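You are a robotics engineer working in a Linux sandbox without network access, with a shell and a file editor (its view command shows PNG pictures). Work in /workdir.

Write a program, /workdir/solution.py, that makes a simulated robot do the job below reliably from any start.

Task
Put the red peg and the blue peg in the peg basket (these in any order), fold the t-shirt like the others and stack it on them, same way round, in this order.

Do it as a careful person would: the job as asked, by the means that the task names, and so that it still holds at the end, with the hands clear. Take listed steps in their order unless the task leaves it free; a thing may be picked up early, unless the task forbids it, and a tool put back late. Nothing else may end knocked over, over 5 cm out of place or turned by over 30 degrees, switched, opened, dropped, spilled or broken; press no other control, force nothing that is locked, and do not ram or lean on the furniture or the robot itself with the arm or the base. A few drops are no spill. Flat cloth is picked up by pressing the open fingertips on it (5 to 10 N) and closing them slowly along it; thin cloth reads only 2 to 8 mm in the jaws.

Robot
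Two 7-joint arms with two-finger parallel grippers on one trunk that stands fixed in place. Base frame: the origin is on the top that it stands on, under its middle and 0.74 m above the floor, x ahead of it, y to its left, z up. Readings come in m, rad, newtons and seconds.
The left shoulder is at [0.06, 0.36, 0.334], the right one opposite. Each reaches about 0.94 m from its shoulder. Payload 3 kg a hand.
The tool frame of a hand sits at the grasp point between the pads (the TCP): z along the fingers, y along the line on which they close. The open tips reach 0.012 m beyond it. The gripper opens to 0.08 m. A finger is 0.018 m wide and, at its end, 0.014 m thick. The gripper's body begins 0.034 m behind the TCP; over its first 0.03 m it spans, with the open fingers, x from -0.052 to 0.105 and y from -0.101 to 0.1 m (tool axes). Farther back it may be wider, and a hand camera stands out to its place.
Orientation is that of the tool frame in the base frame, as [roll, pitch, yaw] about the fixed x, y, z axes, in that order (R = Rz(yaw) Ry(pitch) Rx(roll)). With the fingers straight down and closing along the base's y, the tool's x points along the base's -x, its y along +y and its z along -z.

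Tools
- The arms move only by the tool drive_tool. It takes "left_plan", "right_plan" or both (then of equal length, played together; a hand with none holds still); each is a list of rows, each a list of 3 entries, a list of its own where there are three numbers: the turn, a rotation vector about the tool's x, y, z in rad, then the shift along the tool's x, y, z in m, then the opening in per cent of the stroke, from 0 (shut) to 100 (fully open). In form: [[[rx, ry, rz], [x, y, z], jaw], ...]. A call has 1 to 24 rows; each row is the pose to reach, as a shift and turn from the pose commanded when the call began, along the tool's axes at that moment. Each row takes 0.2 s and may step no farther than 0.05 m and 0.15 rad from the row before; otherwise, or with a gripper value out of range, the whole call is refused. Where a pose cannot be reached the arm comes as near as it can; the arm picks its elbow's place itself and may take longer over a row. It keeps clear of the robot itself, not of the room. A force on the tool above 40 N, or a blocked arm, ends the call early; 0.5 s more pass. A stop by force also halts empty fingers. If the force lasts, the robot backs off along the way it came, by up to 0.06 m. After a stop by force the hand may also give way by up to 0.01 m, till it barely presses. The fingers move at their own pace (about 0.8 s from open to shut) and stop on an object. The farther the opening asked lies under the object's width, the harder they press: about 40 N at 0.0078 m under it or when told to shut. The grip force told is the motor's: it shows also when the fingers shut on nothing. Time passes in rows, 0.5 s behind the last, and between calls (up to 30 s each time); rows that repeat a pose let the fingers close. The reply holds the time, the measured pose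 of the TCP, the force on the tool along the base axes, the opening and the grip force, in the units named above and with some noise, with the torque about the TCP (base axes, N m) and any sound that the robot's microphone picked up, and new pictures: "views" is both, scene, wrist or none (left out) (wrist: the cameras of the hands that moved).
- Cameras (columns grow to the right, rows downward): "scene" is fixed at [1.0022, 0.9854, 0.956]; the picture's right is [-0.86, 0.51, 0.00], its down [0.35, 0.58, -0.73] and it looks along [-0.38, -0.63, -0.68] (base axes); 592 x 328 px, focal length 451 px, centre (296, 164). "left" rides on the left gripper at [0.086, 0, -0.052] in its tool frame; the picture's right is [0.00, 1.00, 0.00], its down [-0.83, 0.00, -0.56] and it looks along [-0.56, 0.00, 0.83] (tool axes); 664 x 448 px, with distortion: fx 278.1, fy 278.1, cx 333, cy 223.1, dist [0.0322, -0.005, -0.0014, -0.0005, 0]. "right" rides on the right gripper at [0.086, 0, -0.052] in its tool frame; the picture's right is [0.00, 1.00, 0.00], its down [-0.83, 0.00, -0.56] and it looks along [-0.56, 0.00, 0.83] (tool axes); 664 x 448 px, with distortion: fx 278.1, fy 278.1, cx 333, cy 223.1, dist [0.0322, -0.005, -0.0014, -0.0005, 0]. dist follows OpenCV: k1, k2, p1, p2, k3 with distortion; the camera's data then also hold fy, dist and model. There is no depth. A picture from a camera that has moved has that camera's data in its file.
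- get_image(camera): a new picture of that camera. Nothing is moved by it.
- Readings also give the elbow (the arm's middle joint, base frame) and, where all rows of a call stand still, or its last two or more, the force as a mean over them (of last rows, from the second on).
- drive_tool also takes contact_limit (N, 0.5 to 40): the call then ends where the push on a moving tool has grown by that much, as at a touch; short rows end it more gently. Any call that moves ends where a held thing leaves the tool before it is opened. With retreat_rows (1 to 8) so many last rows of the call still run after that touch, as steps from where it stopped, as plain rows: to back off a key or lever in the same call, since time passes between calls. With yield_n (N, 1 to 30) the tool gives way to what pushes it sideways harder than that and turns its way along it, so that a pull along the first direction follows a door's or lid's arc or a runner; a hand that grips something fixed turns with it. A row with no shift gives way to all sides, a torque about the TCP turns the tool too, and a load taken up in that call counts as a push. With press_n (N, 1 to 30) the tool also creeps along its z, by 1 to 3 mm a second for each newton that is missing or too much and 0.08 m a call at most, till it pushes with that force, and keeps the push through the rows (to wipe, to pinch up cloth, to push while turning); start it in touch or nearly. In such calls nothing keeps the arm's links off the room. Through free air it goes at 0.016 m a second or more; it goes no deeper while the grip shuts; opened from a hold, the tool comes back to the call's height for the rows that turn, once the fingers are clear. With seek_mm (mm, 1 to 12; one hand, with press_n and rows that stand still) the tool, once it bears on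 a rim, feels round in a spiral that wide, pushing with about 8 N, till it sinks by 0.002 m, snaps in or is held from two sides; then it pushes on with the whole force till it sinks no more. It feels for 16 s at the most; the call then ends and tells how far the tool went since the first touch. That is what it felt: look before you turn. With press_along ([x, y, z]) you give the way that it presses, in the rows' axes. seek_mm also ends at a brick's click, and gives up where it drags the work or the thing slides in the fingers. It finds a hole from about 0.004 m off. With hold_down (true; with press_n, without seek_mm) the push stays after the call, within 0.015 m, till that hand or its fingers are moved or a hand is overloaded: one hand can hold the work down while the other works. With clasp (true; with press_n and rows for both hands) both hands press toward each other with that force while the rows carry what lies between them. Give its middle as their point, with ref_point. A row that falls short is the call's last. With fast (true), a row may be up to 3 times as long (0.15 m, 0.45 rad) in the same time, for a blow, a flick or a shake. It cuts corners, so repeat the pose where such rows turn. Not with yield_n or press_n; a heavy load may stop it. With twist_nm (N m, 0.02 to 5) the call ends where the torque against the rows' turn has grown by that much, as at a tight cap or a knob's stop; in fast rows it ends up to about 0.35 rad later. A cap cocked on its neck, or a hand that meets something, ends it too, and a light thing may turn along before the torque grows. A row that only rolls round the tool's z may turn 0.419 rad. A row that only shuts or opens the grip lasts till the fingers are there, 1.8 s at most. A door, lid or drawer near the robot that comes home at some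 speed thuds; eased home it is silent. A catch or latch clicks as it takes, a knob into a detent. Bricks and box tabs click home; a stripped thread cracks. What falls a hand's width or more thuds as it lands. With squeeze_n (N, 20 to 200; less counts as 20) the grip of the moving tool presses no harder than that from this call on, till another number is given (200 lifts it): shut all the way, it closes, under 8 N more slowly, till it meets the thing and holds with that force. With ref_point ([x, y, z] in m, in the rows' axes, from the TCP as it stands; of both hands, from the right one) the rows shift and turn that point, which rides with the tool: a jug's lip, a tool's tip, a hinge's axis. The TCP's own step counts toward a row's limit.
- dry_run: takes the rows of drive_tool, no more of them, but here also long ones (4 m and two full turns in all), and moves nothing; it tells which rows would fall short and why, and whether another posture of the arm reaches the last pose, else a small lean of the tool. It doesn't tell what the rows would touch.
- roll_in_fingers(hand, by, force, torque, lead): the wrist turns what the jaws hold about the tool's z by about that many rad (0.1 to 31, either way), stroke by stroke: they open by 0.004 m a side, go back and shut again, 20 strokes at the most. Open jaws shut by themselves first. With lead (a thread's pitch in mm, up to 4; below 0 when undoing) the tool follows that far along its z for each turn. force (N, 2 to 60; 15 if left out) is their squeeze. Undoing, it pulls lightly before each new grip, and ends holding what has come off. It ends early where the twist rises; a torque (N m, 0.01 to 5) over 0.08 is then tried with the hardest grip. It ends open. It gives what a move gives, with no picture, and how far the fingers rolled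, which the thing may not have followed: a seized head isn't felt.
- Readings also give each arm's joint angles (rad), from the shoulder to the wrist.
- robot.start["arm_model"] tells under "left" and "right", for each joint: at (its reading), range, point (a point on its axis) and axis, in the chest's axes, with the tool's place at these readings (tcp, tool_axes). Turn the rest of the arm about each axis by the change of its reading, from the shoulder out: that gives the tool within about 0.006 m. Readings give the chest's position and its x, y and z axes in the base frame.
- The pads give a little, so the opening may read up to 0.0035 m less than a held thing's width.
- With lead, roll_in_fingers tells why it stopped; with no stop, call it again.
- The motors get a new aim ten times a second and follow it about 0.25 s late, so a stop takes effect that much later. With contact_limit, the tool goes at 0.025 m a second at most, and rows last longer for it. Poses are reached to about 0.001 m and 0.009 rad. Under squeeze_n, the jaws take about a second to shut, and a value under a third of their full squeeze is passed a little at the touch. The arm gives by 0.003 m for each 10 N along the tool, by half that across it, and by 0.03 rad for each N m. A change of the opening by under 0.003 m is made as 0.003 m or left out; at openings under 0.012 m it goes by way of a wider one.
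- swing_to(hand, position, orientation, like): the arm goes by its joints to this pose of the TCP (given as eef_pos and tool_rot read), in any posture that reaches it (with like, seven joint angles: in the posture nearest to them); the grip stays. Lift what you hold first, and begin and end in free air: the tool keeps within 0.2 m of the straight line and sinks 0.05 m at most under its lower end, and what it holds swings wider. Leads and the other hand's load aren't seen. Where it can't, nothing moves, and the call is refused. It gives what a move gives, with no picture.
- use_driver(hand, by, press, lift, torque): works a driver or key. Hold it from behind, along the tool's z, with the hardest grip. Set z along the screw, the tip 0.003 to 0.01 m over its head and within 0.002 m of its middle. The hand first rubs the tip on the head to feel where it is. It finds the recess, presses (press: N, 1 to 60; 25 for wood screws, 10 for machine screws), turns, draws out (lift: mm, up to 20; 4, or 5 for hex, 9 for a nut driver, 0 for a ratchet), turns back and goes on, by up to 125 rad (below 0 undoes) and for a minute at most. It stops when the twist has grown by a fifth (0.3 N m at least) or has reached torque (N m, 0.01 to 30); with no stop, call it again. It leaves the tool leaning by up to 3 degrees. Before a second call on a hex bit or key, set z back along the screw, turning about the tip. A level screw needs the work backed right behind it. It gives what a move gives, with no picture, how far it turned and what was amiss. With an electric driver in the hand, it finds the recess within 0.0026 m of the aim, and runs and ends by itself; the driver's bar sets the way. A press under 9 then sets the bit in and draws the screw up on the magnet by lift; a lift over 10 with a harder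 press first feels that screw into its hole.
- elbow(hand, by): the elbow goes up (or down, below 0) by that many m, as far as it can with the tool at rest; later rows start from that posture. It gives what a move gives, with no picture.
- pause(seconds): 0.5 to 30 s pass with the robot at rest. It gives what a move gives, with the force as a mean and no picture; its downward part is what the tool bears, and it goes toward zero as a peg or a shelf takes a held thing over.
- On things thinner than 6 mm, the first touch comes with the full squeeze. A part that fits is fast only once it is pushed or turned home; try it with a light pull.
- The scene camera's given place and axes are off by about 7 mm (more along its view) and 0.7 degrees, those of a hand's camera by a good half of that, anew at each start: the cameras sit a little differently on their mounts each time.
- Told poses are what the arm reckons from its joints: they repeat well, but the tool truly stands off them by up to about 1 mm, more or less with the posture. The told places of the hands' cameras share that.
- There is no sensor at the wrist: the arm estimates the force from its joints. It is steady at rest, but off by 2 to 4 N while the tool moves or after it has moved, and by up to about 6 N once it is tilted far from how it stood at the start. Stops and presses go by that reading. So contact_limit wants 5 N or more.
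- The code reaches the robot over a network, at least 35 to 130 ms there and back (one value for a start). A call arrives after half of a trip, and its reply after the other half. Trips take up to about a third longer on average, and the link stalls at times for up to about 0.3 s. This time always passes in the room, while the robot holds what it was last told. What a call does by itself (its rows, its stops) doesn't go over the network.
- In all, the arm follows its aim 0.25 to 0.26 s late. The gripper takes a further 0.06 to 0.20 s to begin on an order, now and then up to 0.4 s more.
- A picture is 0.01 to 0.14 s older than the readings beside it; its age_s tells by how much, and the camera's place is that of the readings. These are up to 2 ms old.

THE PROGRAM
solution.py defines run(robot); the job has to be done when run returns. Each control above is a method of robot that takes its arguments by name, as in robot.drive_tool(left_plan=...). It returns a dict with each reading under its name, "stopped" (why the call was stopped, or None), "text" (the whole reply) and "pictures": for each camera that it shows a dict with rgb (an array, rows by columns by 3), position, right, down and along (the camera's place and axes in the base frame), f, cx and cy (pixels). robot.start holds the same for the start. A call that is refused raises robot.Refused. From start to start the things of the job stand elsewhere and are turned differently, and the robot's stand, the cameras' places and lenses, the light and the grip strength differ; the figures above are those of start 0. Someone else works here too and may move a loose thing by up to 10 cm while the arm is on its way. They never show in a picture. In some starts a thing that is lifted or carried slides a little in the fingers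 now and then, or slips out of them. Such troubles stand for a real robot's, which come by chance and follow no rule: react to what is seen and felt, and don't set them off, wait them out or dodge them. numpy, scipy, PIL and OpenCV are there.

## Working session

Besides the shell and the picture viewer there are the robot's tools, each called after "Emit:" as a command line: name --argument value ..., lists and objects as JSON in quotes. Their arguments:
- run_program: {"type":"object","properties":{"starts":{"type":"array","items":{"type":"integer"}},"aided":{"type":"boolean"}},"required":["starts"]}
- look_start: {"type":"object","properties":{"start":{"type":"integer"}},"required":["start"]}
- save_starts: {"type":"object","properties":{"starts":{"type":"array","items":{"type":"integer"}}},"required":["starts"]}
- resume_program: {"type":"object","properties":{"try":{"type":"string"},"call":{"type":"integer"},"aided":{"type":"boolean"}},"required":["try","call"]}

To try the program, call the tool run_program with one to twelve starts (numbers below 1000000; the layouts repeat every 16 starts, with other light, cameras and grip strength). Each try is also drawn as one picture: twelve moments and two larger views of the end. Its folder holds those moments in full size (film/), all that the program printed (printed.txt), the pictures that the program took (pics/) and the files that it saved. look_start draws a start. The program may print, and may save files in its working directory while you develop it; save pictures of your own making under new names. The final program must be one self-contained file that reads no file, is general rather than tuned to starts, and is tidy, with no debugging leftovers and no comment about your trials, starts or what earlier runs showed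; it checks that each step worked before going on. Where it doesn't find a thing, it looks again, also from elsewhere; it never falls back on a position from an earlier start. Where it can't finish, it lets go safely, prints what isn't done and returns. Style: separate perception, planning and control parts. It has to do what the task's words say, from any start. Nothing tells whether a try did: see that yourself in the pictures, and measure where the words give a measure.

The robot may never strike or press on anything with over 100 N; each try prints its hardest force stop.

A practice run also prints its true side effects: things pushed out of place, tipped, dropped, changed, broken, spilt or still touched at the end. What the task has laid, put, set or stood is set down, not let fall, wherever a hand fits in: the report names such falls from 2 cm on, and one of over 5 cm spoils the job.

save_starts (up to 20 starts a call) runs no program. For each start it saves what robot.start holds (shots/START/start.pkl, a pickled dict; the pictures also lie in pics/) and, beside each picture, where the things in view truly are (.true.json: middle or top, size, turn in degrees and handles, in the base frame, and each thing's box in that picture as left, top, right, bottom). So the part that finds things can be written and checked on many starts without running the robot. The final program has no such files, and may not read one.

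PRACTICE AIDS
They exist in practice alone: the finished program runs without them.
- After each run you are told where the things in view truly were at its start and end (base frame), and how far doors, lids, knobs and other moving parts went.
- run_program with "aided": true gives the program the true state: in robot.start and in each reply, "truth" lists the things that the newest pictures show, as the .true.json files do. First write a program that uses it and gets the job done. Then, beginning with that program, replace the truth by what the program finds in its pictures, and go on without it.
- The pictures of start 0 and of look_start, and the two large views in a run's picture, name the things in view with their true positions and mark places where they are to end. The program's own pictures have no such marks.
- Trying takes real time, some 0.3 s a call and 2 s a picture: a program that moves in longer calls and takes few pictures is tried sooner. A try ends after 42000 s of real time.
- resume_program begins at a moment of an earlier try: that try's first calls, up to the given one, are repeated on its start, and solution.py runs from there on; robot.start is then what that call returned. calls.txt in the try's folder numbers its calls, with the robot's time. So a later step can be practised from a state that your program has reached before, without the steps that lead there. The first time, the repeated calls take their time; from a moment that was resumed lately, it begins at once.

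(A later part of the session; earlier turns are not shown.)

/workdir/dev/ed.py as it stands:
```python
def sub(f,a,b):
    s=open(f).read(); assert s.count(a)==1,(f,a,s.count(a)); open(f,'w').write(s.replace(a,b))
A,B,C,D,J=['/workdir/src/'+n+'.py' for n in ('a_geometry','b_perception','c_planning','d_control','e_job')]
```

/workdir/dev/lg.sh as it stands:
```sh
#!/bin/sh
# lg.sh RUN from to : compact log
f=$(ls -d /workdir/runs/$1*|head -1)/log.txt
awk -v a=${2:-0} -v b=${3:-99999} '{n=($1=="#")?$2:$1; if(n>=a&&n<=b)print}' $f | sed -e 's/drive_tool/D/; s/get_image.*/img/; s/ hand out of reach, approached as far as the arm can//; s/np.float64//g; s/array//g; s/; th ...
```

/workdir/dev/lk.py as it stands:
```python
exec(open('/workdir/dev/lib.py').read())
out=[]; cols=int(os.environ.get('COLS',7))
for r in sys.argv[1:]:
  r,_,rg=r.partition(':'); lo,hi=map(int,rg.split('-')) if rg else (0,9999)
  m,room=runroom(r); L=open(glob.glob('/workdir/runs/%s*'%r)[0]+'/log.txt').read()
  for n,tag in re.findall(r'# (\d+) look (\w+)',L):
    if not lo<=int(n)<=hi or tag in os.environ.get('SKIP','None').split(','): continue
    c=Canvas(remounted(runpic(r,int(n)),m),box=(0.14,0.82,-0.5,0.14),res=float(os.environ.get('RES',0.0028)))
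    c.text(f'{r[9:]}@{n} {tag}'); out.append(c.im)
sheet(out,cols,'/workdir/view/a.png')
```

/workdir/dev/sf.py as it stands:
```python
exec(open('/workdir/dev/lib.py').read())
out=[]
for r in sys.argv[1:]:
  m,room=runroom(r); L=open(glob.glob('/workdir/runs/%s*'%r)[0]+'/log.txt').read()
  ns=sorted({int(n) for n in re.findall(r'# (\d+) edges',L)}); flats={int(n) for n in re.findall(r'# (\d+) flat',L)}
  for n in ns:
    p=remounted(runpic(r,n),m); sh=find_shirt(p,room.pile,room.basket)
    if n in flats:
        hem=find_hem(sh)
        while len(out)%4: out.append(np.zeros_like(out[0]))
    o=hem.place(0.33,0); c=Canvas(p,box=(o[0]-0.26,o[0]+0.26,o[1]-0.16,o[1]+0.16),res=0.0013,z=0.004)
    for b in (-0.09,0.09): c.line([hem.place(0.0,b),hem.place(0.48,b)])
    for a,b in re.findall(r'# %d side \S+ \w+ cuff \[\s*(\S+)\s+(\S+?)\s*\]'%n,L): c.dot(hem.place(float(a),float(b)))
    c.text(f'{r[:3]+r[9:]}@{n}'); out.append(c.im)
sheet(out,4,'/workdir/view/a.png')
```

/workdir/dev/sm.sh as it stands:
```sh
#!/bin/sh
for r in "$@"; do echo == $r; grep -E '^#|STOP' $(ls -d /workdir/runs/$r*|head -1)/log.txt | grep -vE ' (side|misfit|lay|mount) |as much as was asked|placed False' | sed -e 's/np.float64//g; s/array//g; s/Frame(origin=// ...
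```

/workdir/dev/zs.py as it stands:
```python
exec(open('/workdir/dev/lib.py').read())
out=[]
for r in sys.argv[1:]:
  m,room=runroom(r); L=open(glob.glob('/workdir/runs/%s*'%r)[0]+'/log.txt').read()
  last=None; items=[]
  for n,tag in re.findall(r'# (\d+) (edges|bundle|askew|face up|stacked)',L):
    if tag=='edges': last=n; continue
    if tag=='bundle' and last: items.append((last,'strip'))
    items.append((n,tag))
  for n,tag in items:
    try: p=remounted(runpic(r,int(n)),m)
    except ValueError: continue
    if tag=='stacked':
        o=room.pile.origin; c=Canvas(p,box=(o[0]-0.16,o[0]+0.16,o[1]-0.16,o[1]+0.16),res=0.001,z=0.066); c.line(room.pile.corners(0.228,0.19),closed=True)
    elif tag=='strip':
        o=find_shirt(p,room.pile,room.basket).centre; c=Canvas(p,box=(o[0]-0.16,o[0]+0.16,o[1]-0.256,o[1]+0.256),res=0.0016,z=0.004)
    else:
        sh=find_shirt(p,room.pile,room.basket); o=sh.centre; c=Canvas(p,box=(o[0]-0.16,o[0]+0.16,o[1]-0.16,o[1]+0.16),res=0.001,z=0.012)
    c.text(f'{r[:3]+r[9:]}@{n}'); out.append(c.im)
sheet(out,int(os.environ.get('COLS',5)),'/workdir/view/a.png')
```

View /workdir/view/a.png

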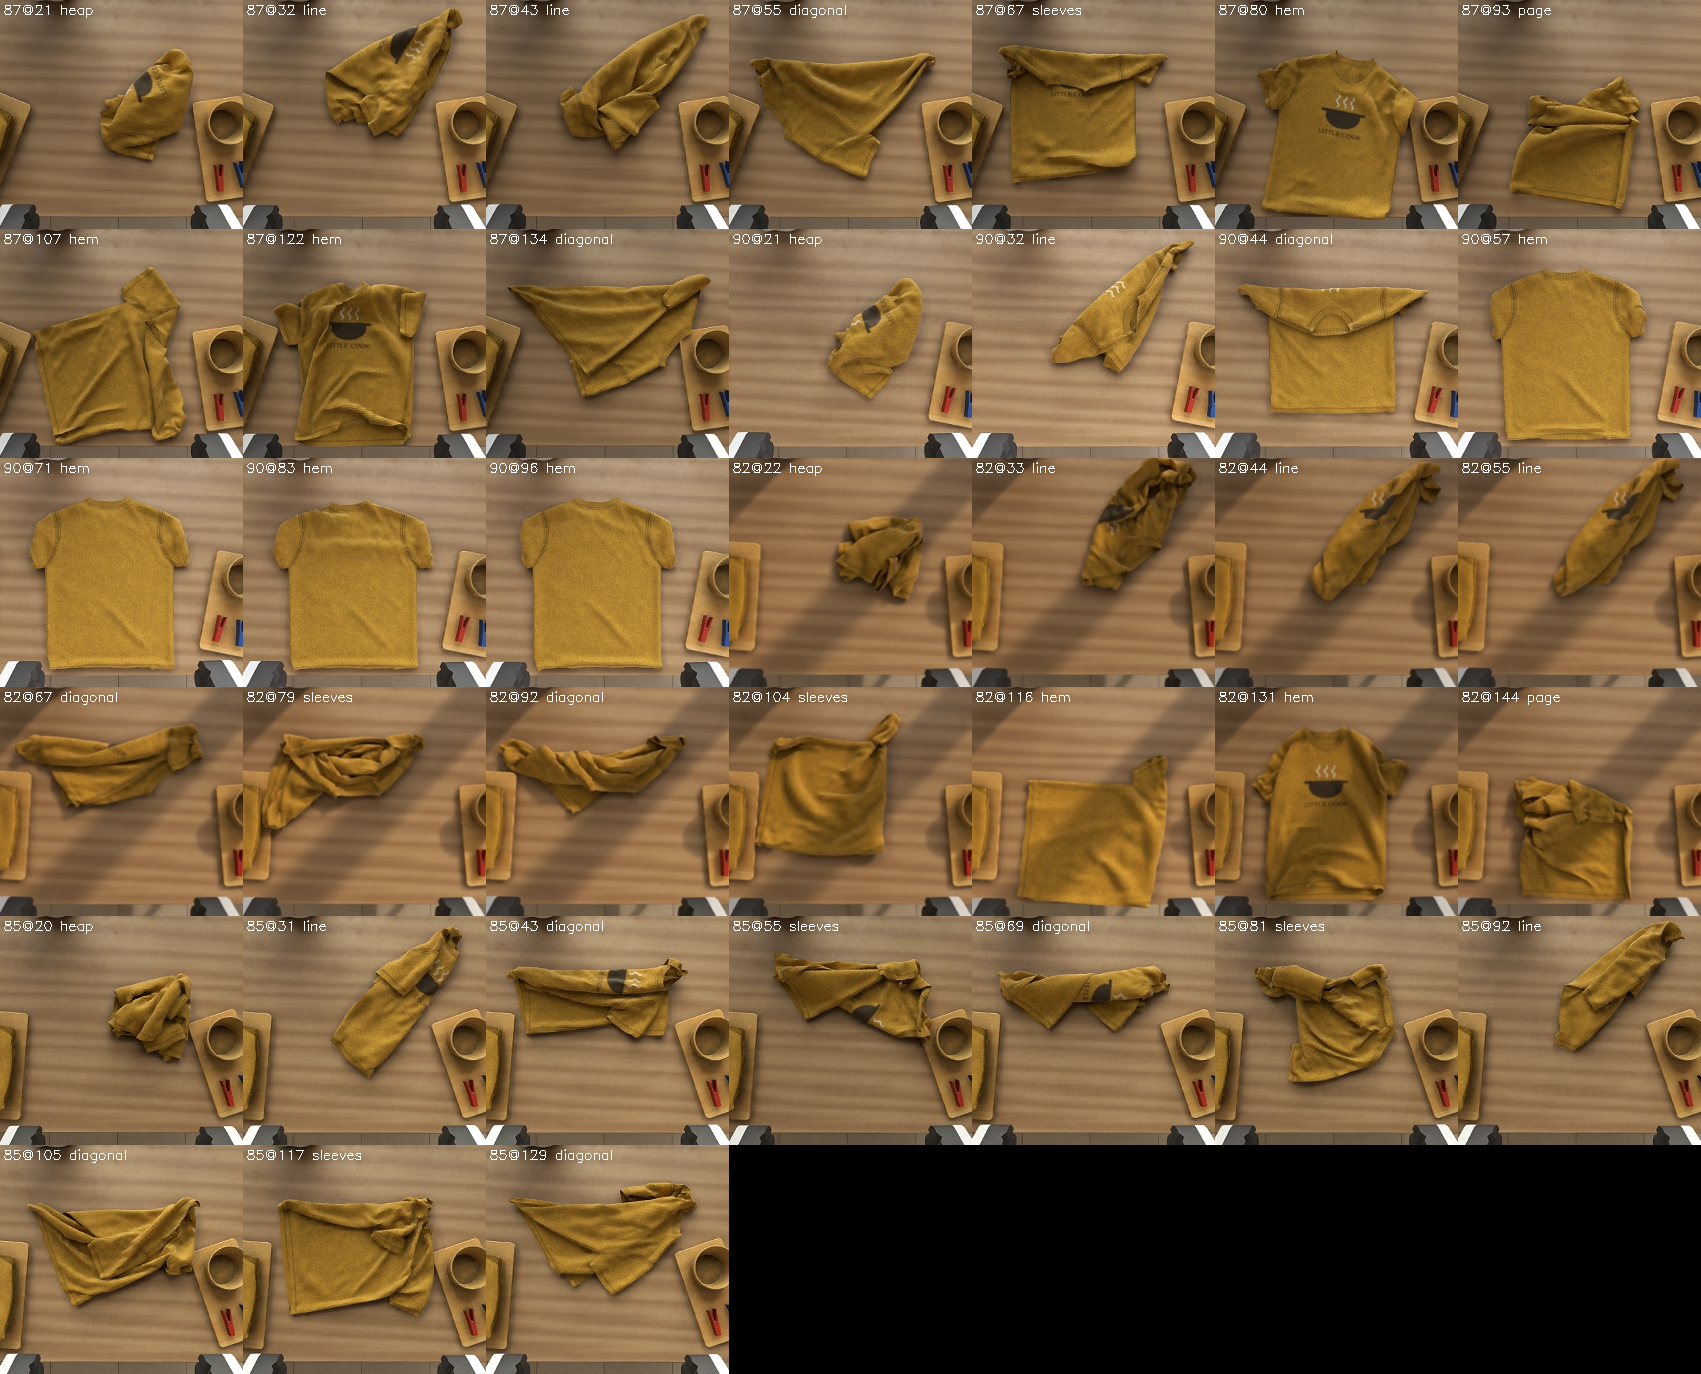

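```bash
cd /workdir; grep -h misfit runs/047_start8[57]/log.txt | cut -c1-50 | tr '\n' ';'; python3 dev/sf.py 047_start90; cp view/a.png view/b.png; python3 dev/zs.py 047_start90; python3 - <<'E'
from PIL import Image
import glob
a,b=Image.open('/workdir/view/a.png'),Image.open('/workdir/view/b.png')
fs=sorted(glob.glob('/workdir/runs/047_start90/pics/*left.png'))
c=Image.open(fs[-1]); f=Image.open('/workdir/runs/047_start90/film.png').crop((0,620,400,900)).resize((640,448))
o=Image.new('RGB',(1610,a.height+b.height+448)); o.paste(b,(0,0)); o.paste(a,(0,b.height)); o.paste(c,(0,a.height+b.height)); o.paste(f,(670,a.height+b.height)); o.save('/workdir/view/a.png')
E
```

```text
# 14 misfit None area 0.026 length 0.231 None;# 20 misfit 0.424 area 0.037 length 0.252 None;# 31 misfit 0.207 area 0.058 length 0.474 None;# 43 misfit 0.254 area 0.067 length 0.499 None;# 55 misfit 0.212 area 0.062 length 0.473 None;# 69 misfit 0.348 area 0.048 length 0.465 [ 0.5025;# 81 misfit 0.257 area 0.08 length 0.413 None;# 92 misfit 0.243 area 0.051 length 0.471 None;# 105 misfit 0.177 area 0.085 length 0.459 None;# 117 misfit 0.146 area 0.12 length 0.498 None;# 129 misfit 0.132 area 0.089 length 0.501 None;# 15 misfit None area 0.026 length 0.237 None;# 21 misfit 0.252 area 0.044 length 0.332 None;# 32 misfit 0.203 area 0.067 length 0.459 None;# 43 misfit 0.181 area 0.066 length 0.495 None;# 55 misfit 0.155 area 0.095 length 0.509 None;# 67 misfit 0.057 area 0.123 length 0.546 None;# 80 misfit 0.049 area 0.157 length 0.531 [ 0.4952;# 93 misfit 0.092 area 0.09 length 0.434 None;# 107 misfit 0.092 area 0.137 length 0.554 None;# 122 misfit 0.128 area 0.145 length 0.541 [ 0.436;# 134 misfit 0.154 area 0.102 length 0.557 None;
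```

View /workdir/view/a.png

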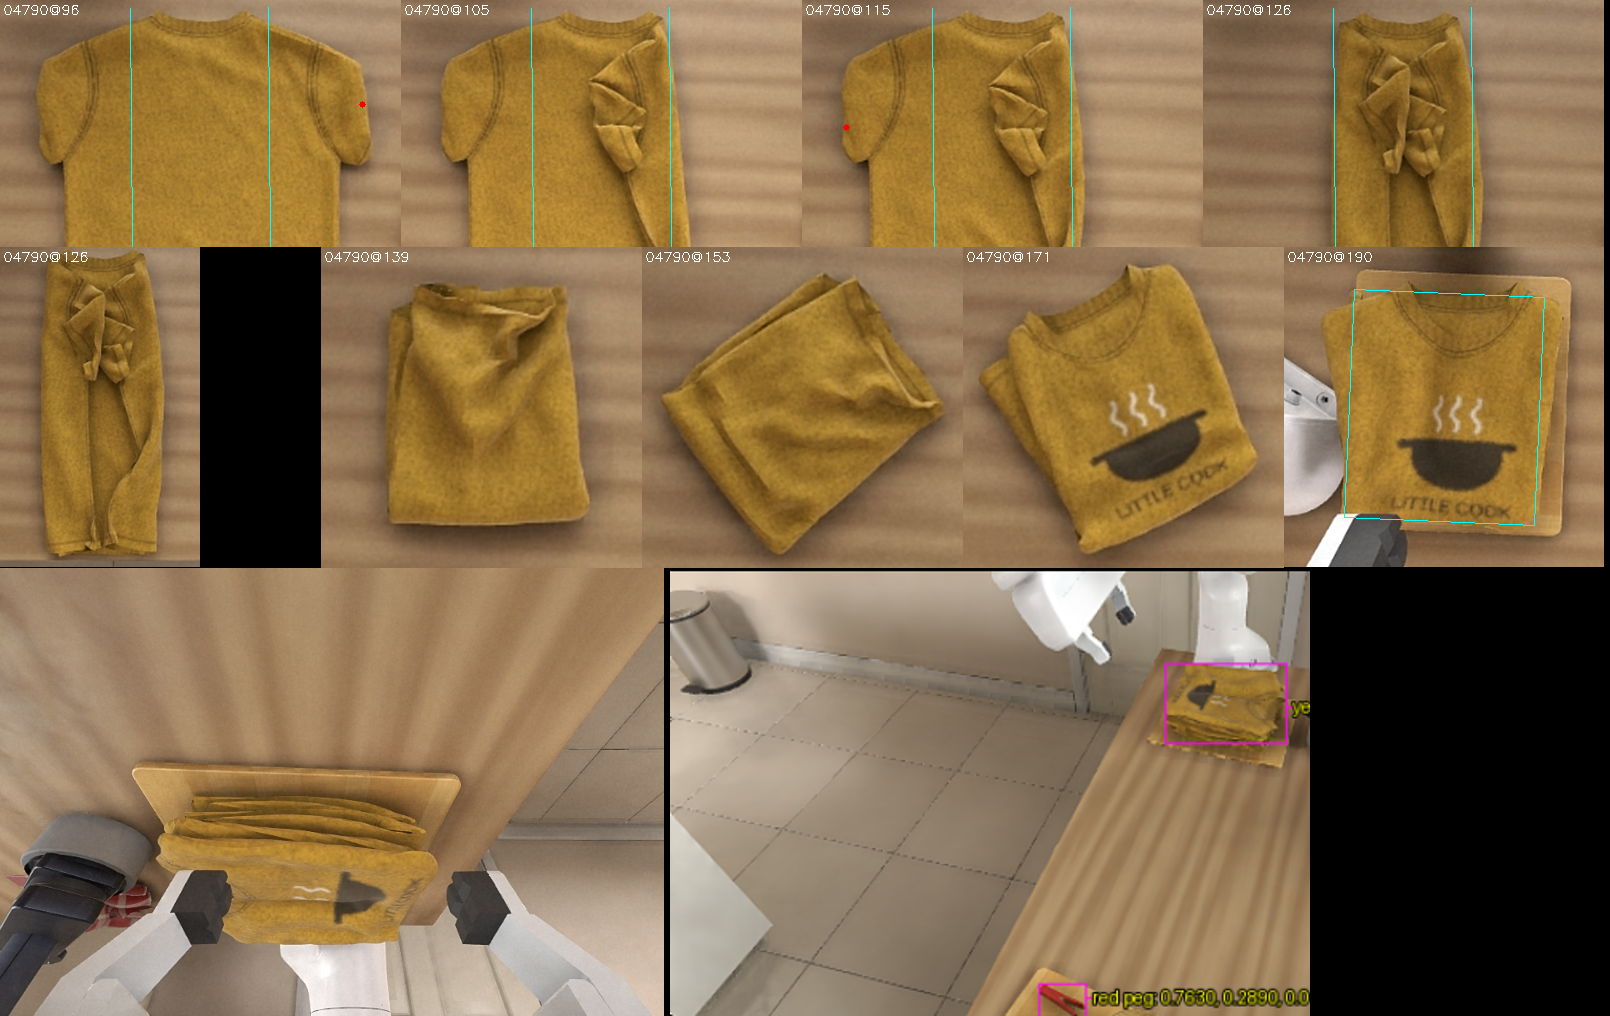

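```bash
cd /workdir && cat runs/043_start58/printed.txt | cut -c1-150; echo; cat runs/042_start58/printed.txt | cut -c1-150; sh dev/lg.sh 047_start90 126 184 400 | grep -v '^#' | sed -E 's/ F\[[^]]*\]//g; s/ q\[[^]]*\]//g' | awk '{k=$6 $9; if(k!=p||1)print; p=k}' | grep -vE 'o(39|40)\.. r.*o(39|40)' | cut -c1-120
```

```text
drawn z 0.021 hem [0.008, 0.004, 0.018] [-0.005, -0.007, 0.02] neck [0.022, 0.456, 0.002]
halved z 0.036 hem [0.014, 0.02, 0.01] [-0.02, 0.019, 0.009] neck [0.021, 0.023, 0.003]
 z 0.256 hem [-0.012, -0.022, 0.03] [0.043, -0.014, 0.027] neck [-0.008, 0.013, 0.014]
 z 0.029 hem [-0.025, 0.193, 0.009] [0.049, 0.194, 0.004] neck [-0.016, 0.215, 0.01]
 z 0.326 hem [-0.013, -0.019, 0.098] [0.037, 0.003, 0.093] neck [-0.018, 0.045, 0.092]
 z 0.329 hem [-0.051, 0.01, 0.094] [0.038, 0.022, 0.11] neck [-0.012, 0.052, 0.104]
 z 0.27 hem [-0.077, 0.012, 0.042] [0.036, 0.02, 0.054] neck [-0.014, 0.045, 0.048]
 z 0.192 hem [-0.066, 0.101, 0.039] [0.047, 0.094, 0.033] neck [-0.005, 0.114, 0.012]
 z 0.074 hem [-0.083, 0.211, 0.069] [0.042, 0.224, 0.056] neck [-0.03, 0.227, 0.055]

drawn z 0.021 hem [-0.001, -0.001, 0.01] [0.004, -0.012, 0.029] neck [0.006, 0.444, 0.004]
halved z 0.035 hem [0.0, 0.012, 0.021] [-0.026, 0.012, 0.005] neck [0.01, 0.015, 0.002]
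 z 0.26 hem [-0.015, -0.02, 0.024] [0.057, -0.011, 0.033] neck [0.025, 0.021, 0.029]
 z 0.029 hem [-0.027, 0.198, 0.005] [0.055, 0.189, 0.005] neck [0.016, 0.205, 0.005]
 z 0.328 hem [-0.008, 0.017, 0.104] [0.073, 0.021, 0.126] neck [0.033, 0.043, 0.115]
 z 0.329 hem [-0.033, 0.034, 0.104] [0.072, 0.032, 0.133] neck [0.043, 0.058, 0.124]
 z 0.27 hem [-0.061, 0.035, 0.041] [0.073, 0.03, 0.079] neck [0.046, 0.052, 0.071]
 z 0.191 hem [-0.051, 0.118, 0.024] [0.078, 0.077, 0.043] neck [0.046, 0.096, 0.013]
 z 0.073 hem [-0.074, 0.227, 0.059] [0.071, 0.193, 0.062] neck [0.034, 0.212, 0.056]
126 img
132 D t=272.4 l:[0.501,-0.452,0.018] y-3.15 o3.4 r:[0.397,-0.451,0.019] y-0.00 o3.5
133 D t=274.0 l:[0.501,-0.57,0.021] y-3.14 o3.2 r:[0.397,-0.571,0.021] y0.00 o3.2
134 D t=278.2 l:[0.501,-0.117,0.034] y-3.14 o3.2 r:[0.395,-0.118,0.035] y-0.00 o3.2
135 D t=279.2 l:[0.501,-0.117,0.034] y-3.14 o16.2 r:[0.395,-0.118,0.035] y-0.00 o16.2
136 D t=283.8 l:[0.565,-0.223,0.14] y-3.14 o16.2 r:[0.081,-0.587,0.281] y-0.68 o80.0
137 D t=287.8 l:[0.459,-0.313,0.459] y-1.57 o79.7 r:[0.032,-0.659,0.302] y-0.78 o80.0
138 swing_to t=289.9 l:[0.459,-0.313,0.458] y-1.57 o79.7 r:[0.03,-0.66,0.3] y-0.78 o80.0
139 img
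145 D t=299.1 l:[0.528,-0.327,0.022] y-3.11 o5.3 r:[0.368,-0.33,0.021] y0.03 o5.0
146 D t=301.9 l:[0.465,-0.37,0.024] y-4.09 o4.4 r:[0.373,-0.239,0.022] y-0.95 o4.8
147 D t=304.5 l:[0.464,-0.371,0.026] y-4.09 o22.2 r:[0.373,-0.239,0.024] y-0.95 o21.8
148 D t=305.7 l:[0.456,-0.374,0.068] y-4.09 o22.3 r:[0.364,-0.246,0.07] y-0.95 o21.8
149 D t=307.3 l:[0.536,-0.364,0.15] y-3.62 o22.3 r:[0.305,-0.245,0.15] y-0.47 o21.8
150 D t=310.9 l:[0.527,-0.359,0.186] y-3.38 o79.8 r:[0.029,-0.66,0.298] y-0.79 o79.6
151 D t=314.5 l:[0.458,-0.313,0.46] y-1.57 o79.8 r:[0.029,-0.66,0.298] y-0.79 o79.6
152 swing_to t=316.8 l:[0.458,-0.313,0.459] y-1.57 o79.8 r:[0.03,-0.66,0.3] y-0.78 o79.6
153 img
160 D t=328.7 l:[0.362,-0.253,0.02] y-0.90 o5.0 r:[0.463,-0.377,0.021] y2.24 o5.8
161 D t=332.1 l:[0.46,-0.161,0.296] y-1.77 o4.7 r:[0.428,-0.317,0.294] y1.37 o5.3
162 D t=335.3 l:[0.458,-0.095,0.256] y-2.69 o4.6 r:[0.314,-0.165,0.256] y0.45 o5.0
163 D t=339.7 l:[0.575,-0.344,0.03] y-2.69 o4.6 r:[0.432,-0.414,0.031] y0.45 o5.0
164 D t=341.4 l:[0.576,-0.345,0.029] y-2.69 o21.6 r:[0.432,-0.415,0.031] y0.45 o22.1
165 D t=342.6 l:[0.579,-0.353,0.079] y-2.69 o21.6 r:[0.436,-0.424,0.08] y0.45 o22.1
166 D t=348.0 l:[0.46,-0.31,0.458] y-1.57 o80.0 r:[0.031,-0.659,0.302] y-0.78 o80.0
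167 swing_to t=350.2 l:[0.46,-0.311,0.459] y-1.57 o80.0 r:[0.031,-0.659,0.302] y-0.78 o80.0
168 D t=352.8 l:[0.14,-0.293,0.358] y-1.57 o80.0 r:[0.031,-0.659,0.302] y-0.78 o80.0
169 img
170 D t=355.8 l:[0.46,-0.31,0.459] y-1.56 o80.0 r:[0.03,-0.66,0.3] y-0.78 o80.0
171 img
177 D t=365.4 l:[0.59,-0.356,0.017] y-2.66 o4.3 r:[0.457,-0.425,0.021] y0.48 o5.0
178 D t=366.7 l:[0.584,-0.345,0.06] y-2.67 o4.2 r:[0.448,-0.417,0.054] y0.48 o4.9
179 elbow t=368.0 l:[0.584,-0.346,0.059] y-2.66 o4.2 r:[0.448,-0.417,0.054] y0.48 o4.9
180 elbow t=369.1 l:[0.585,-0.346,0.059] y-2.66 o4.2 r:[0.448,-0.417,0.054] y0.48 o4.9
181 D t=372.9 l:[0.448,-0.244,0.33] y-2.66 o4.2 r:[0.312,-0.316,0.33] y0.48 o4.9
182 D t=377.7 l:[0.095,-0.122,0.329] y-3.17 o4.1 r:[-0.058,-0.127,0.33] y-0.03 o4.6
183 D t=379.5 l:[0.095,-0.127,0.27] y-3.18 o4.1 r:[-0.057,-0.126,0.27] y-0.04 o4.6
184 D t=381.9 l:[0.087,-0.205,0.191] y-3.18 o4.1 r:[-0.065,-0.217,0.191] y-0.04 o4.6
```

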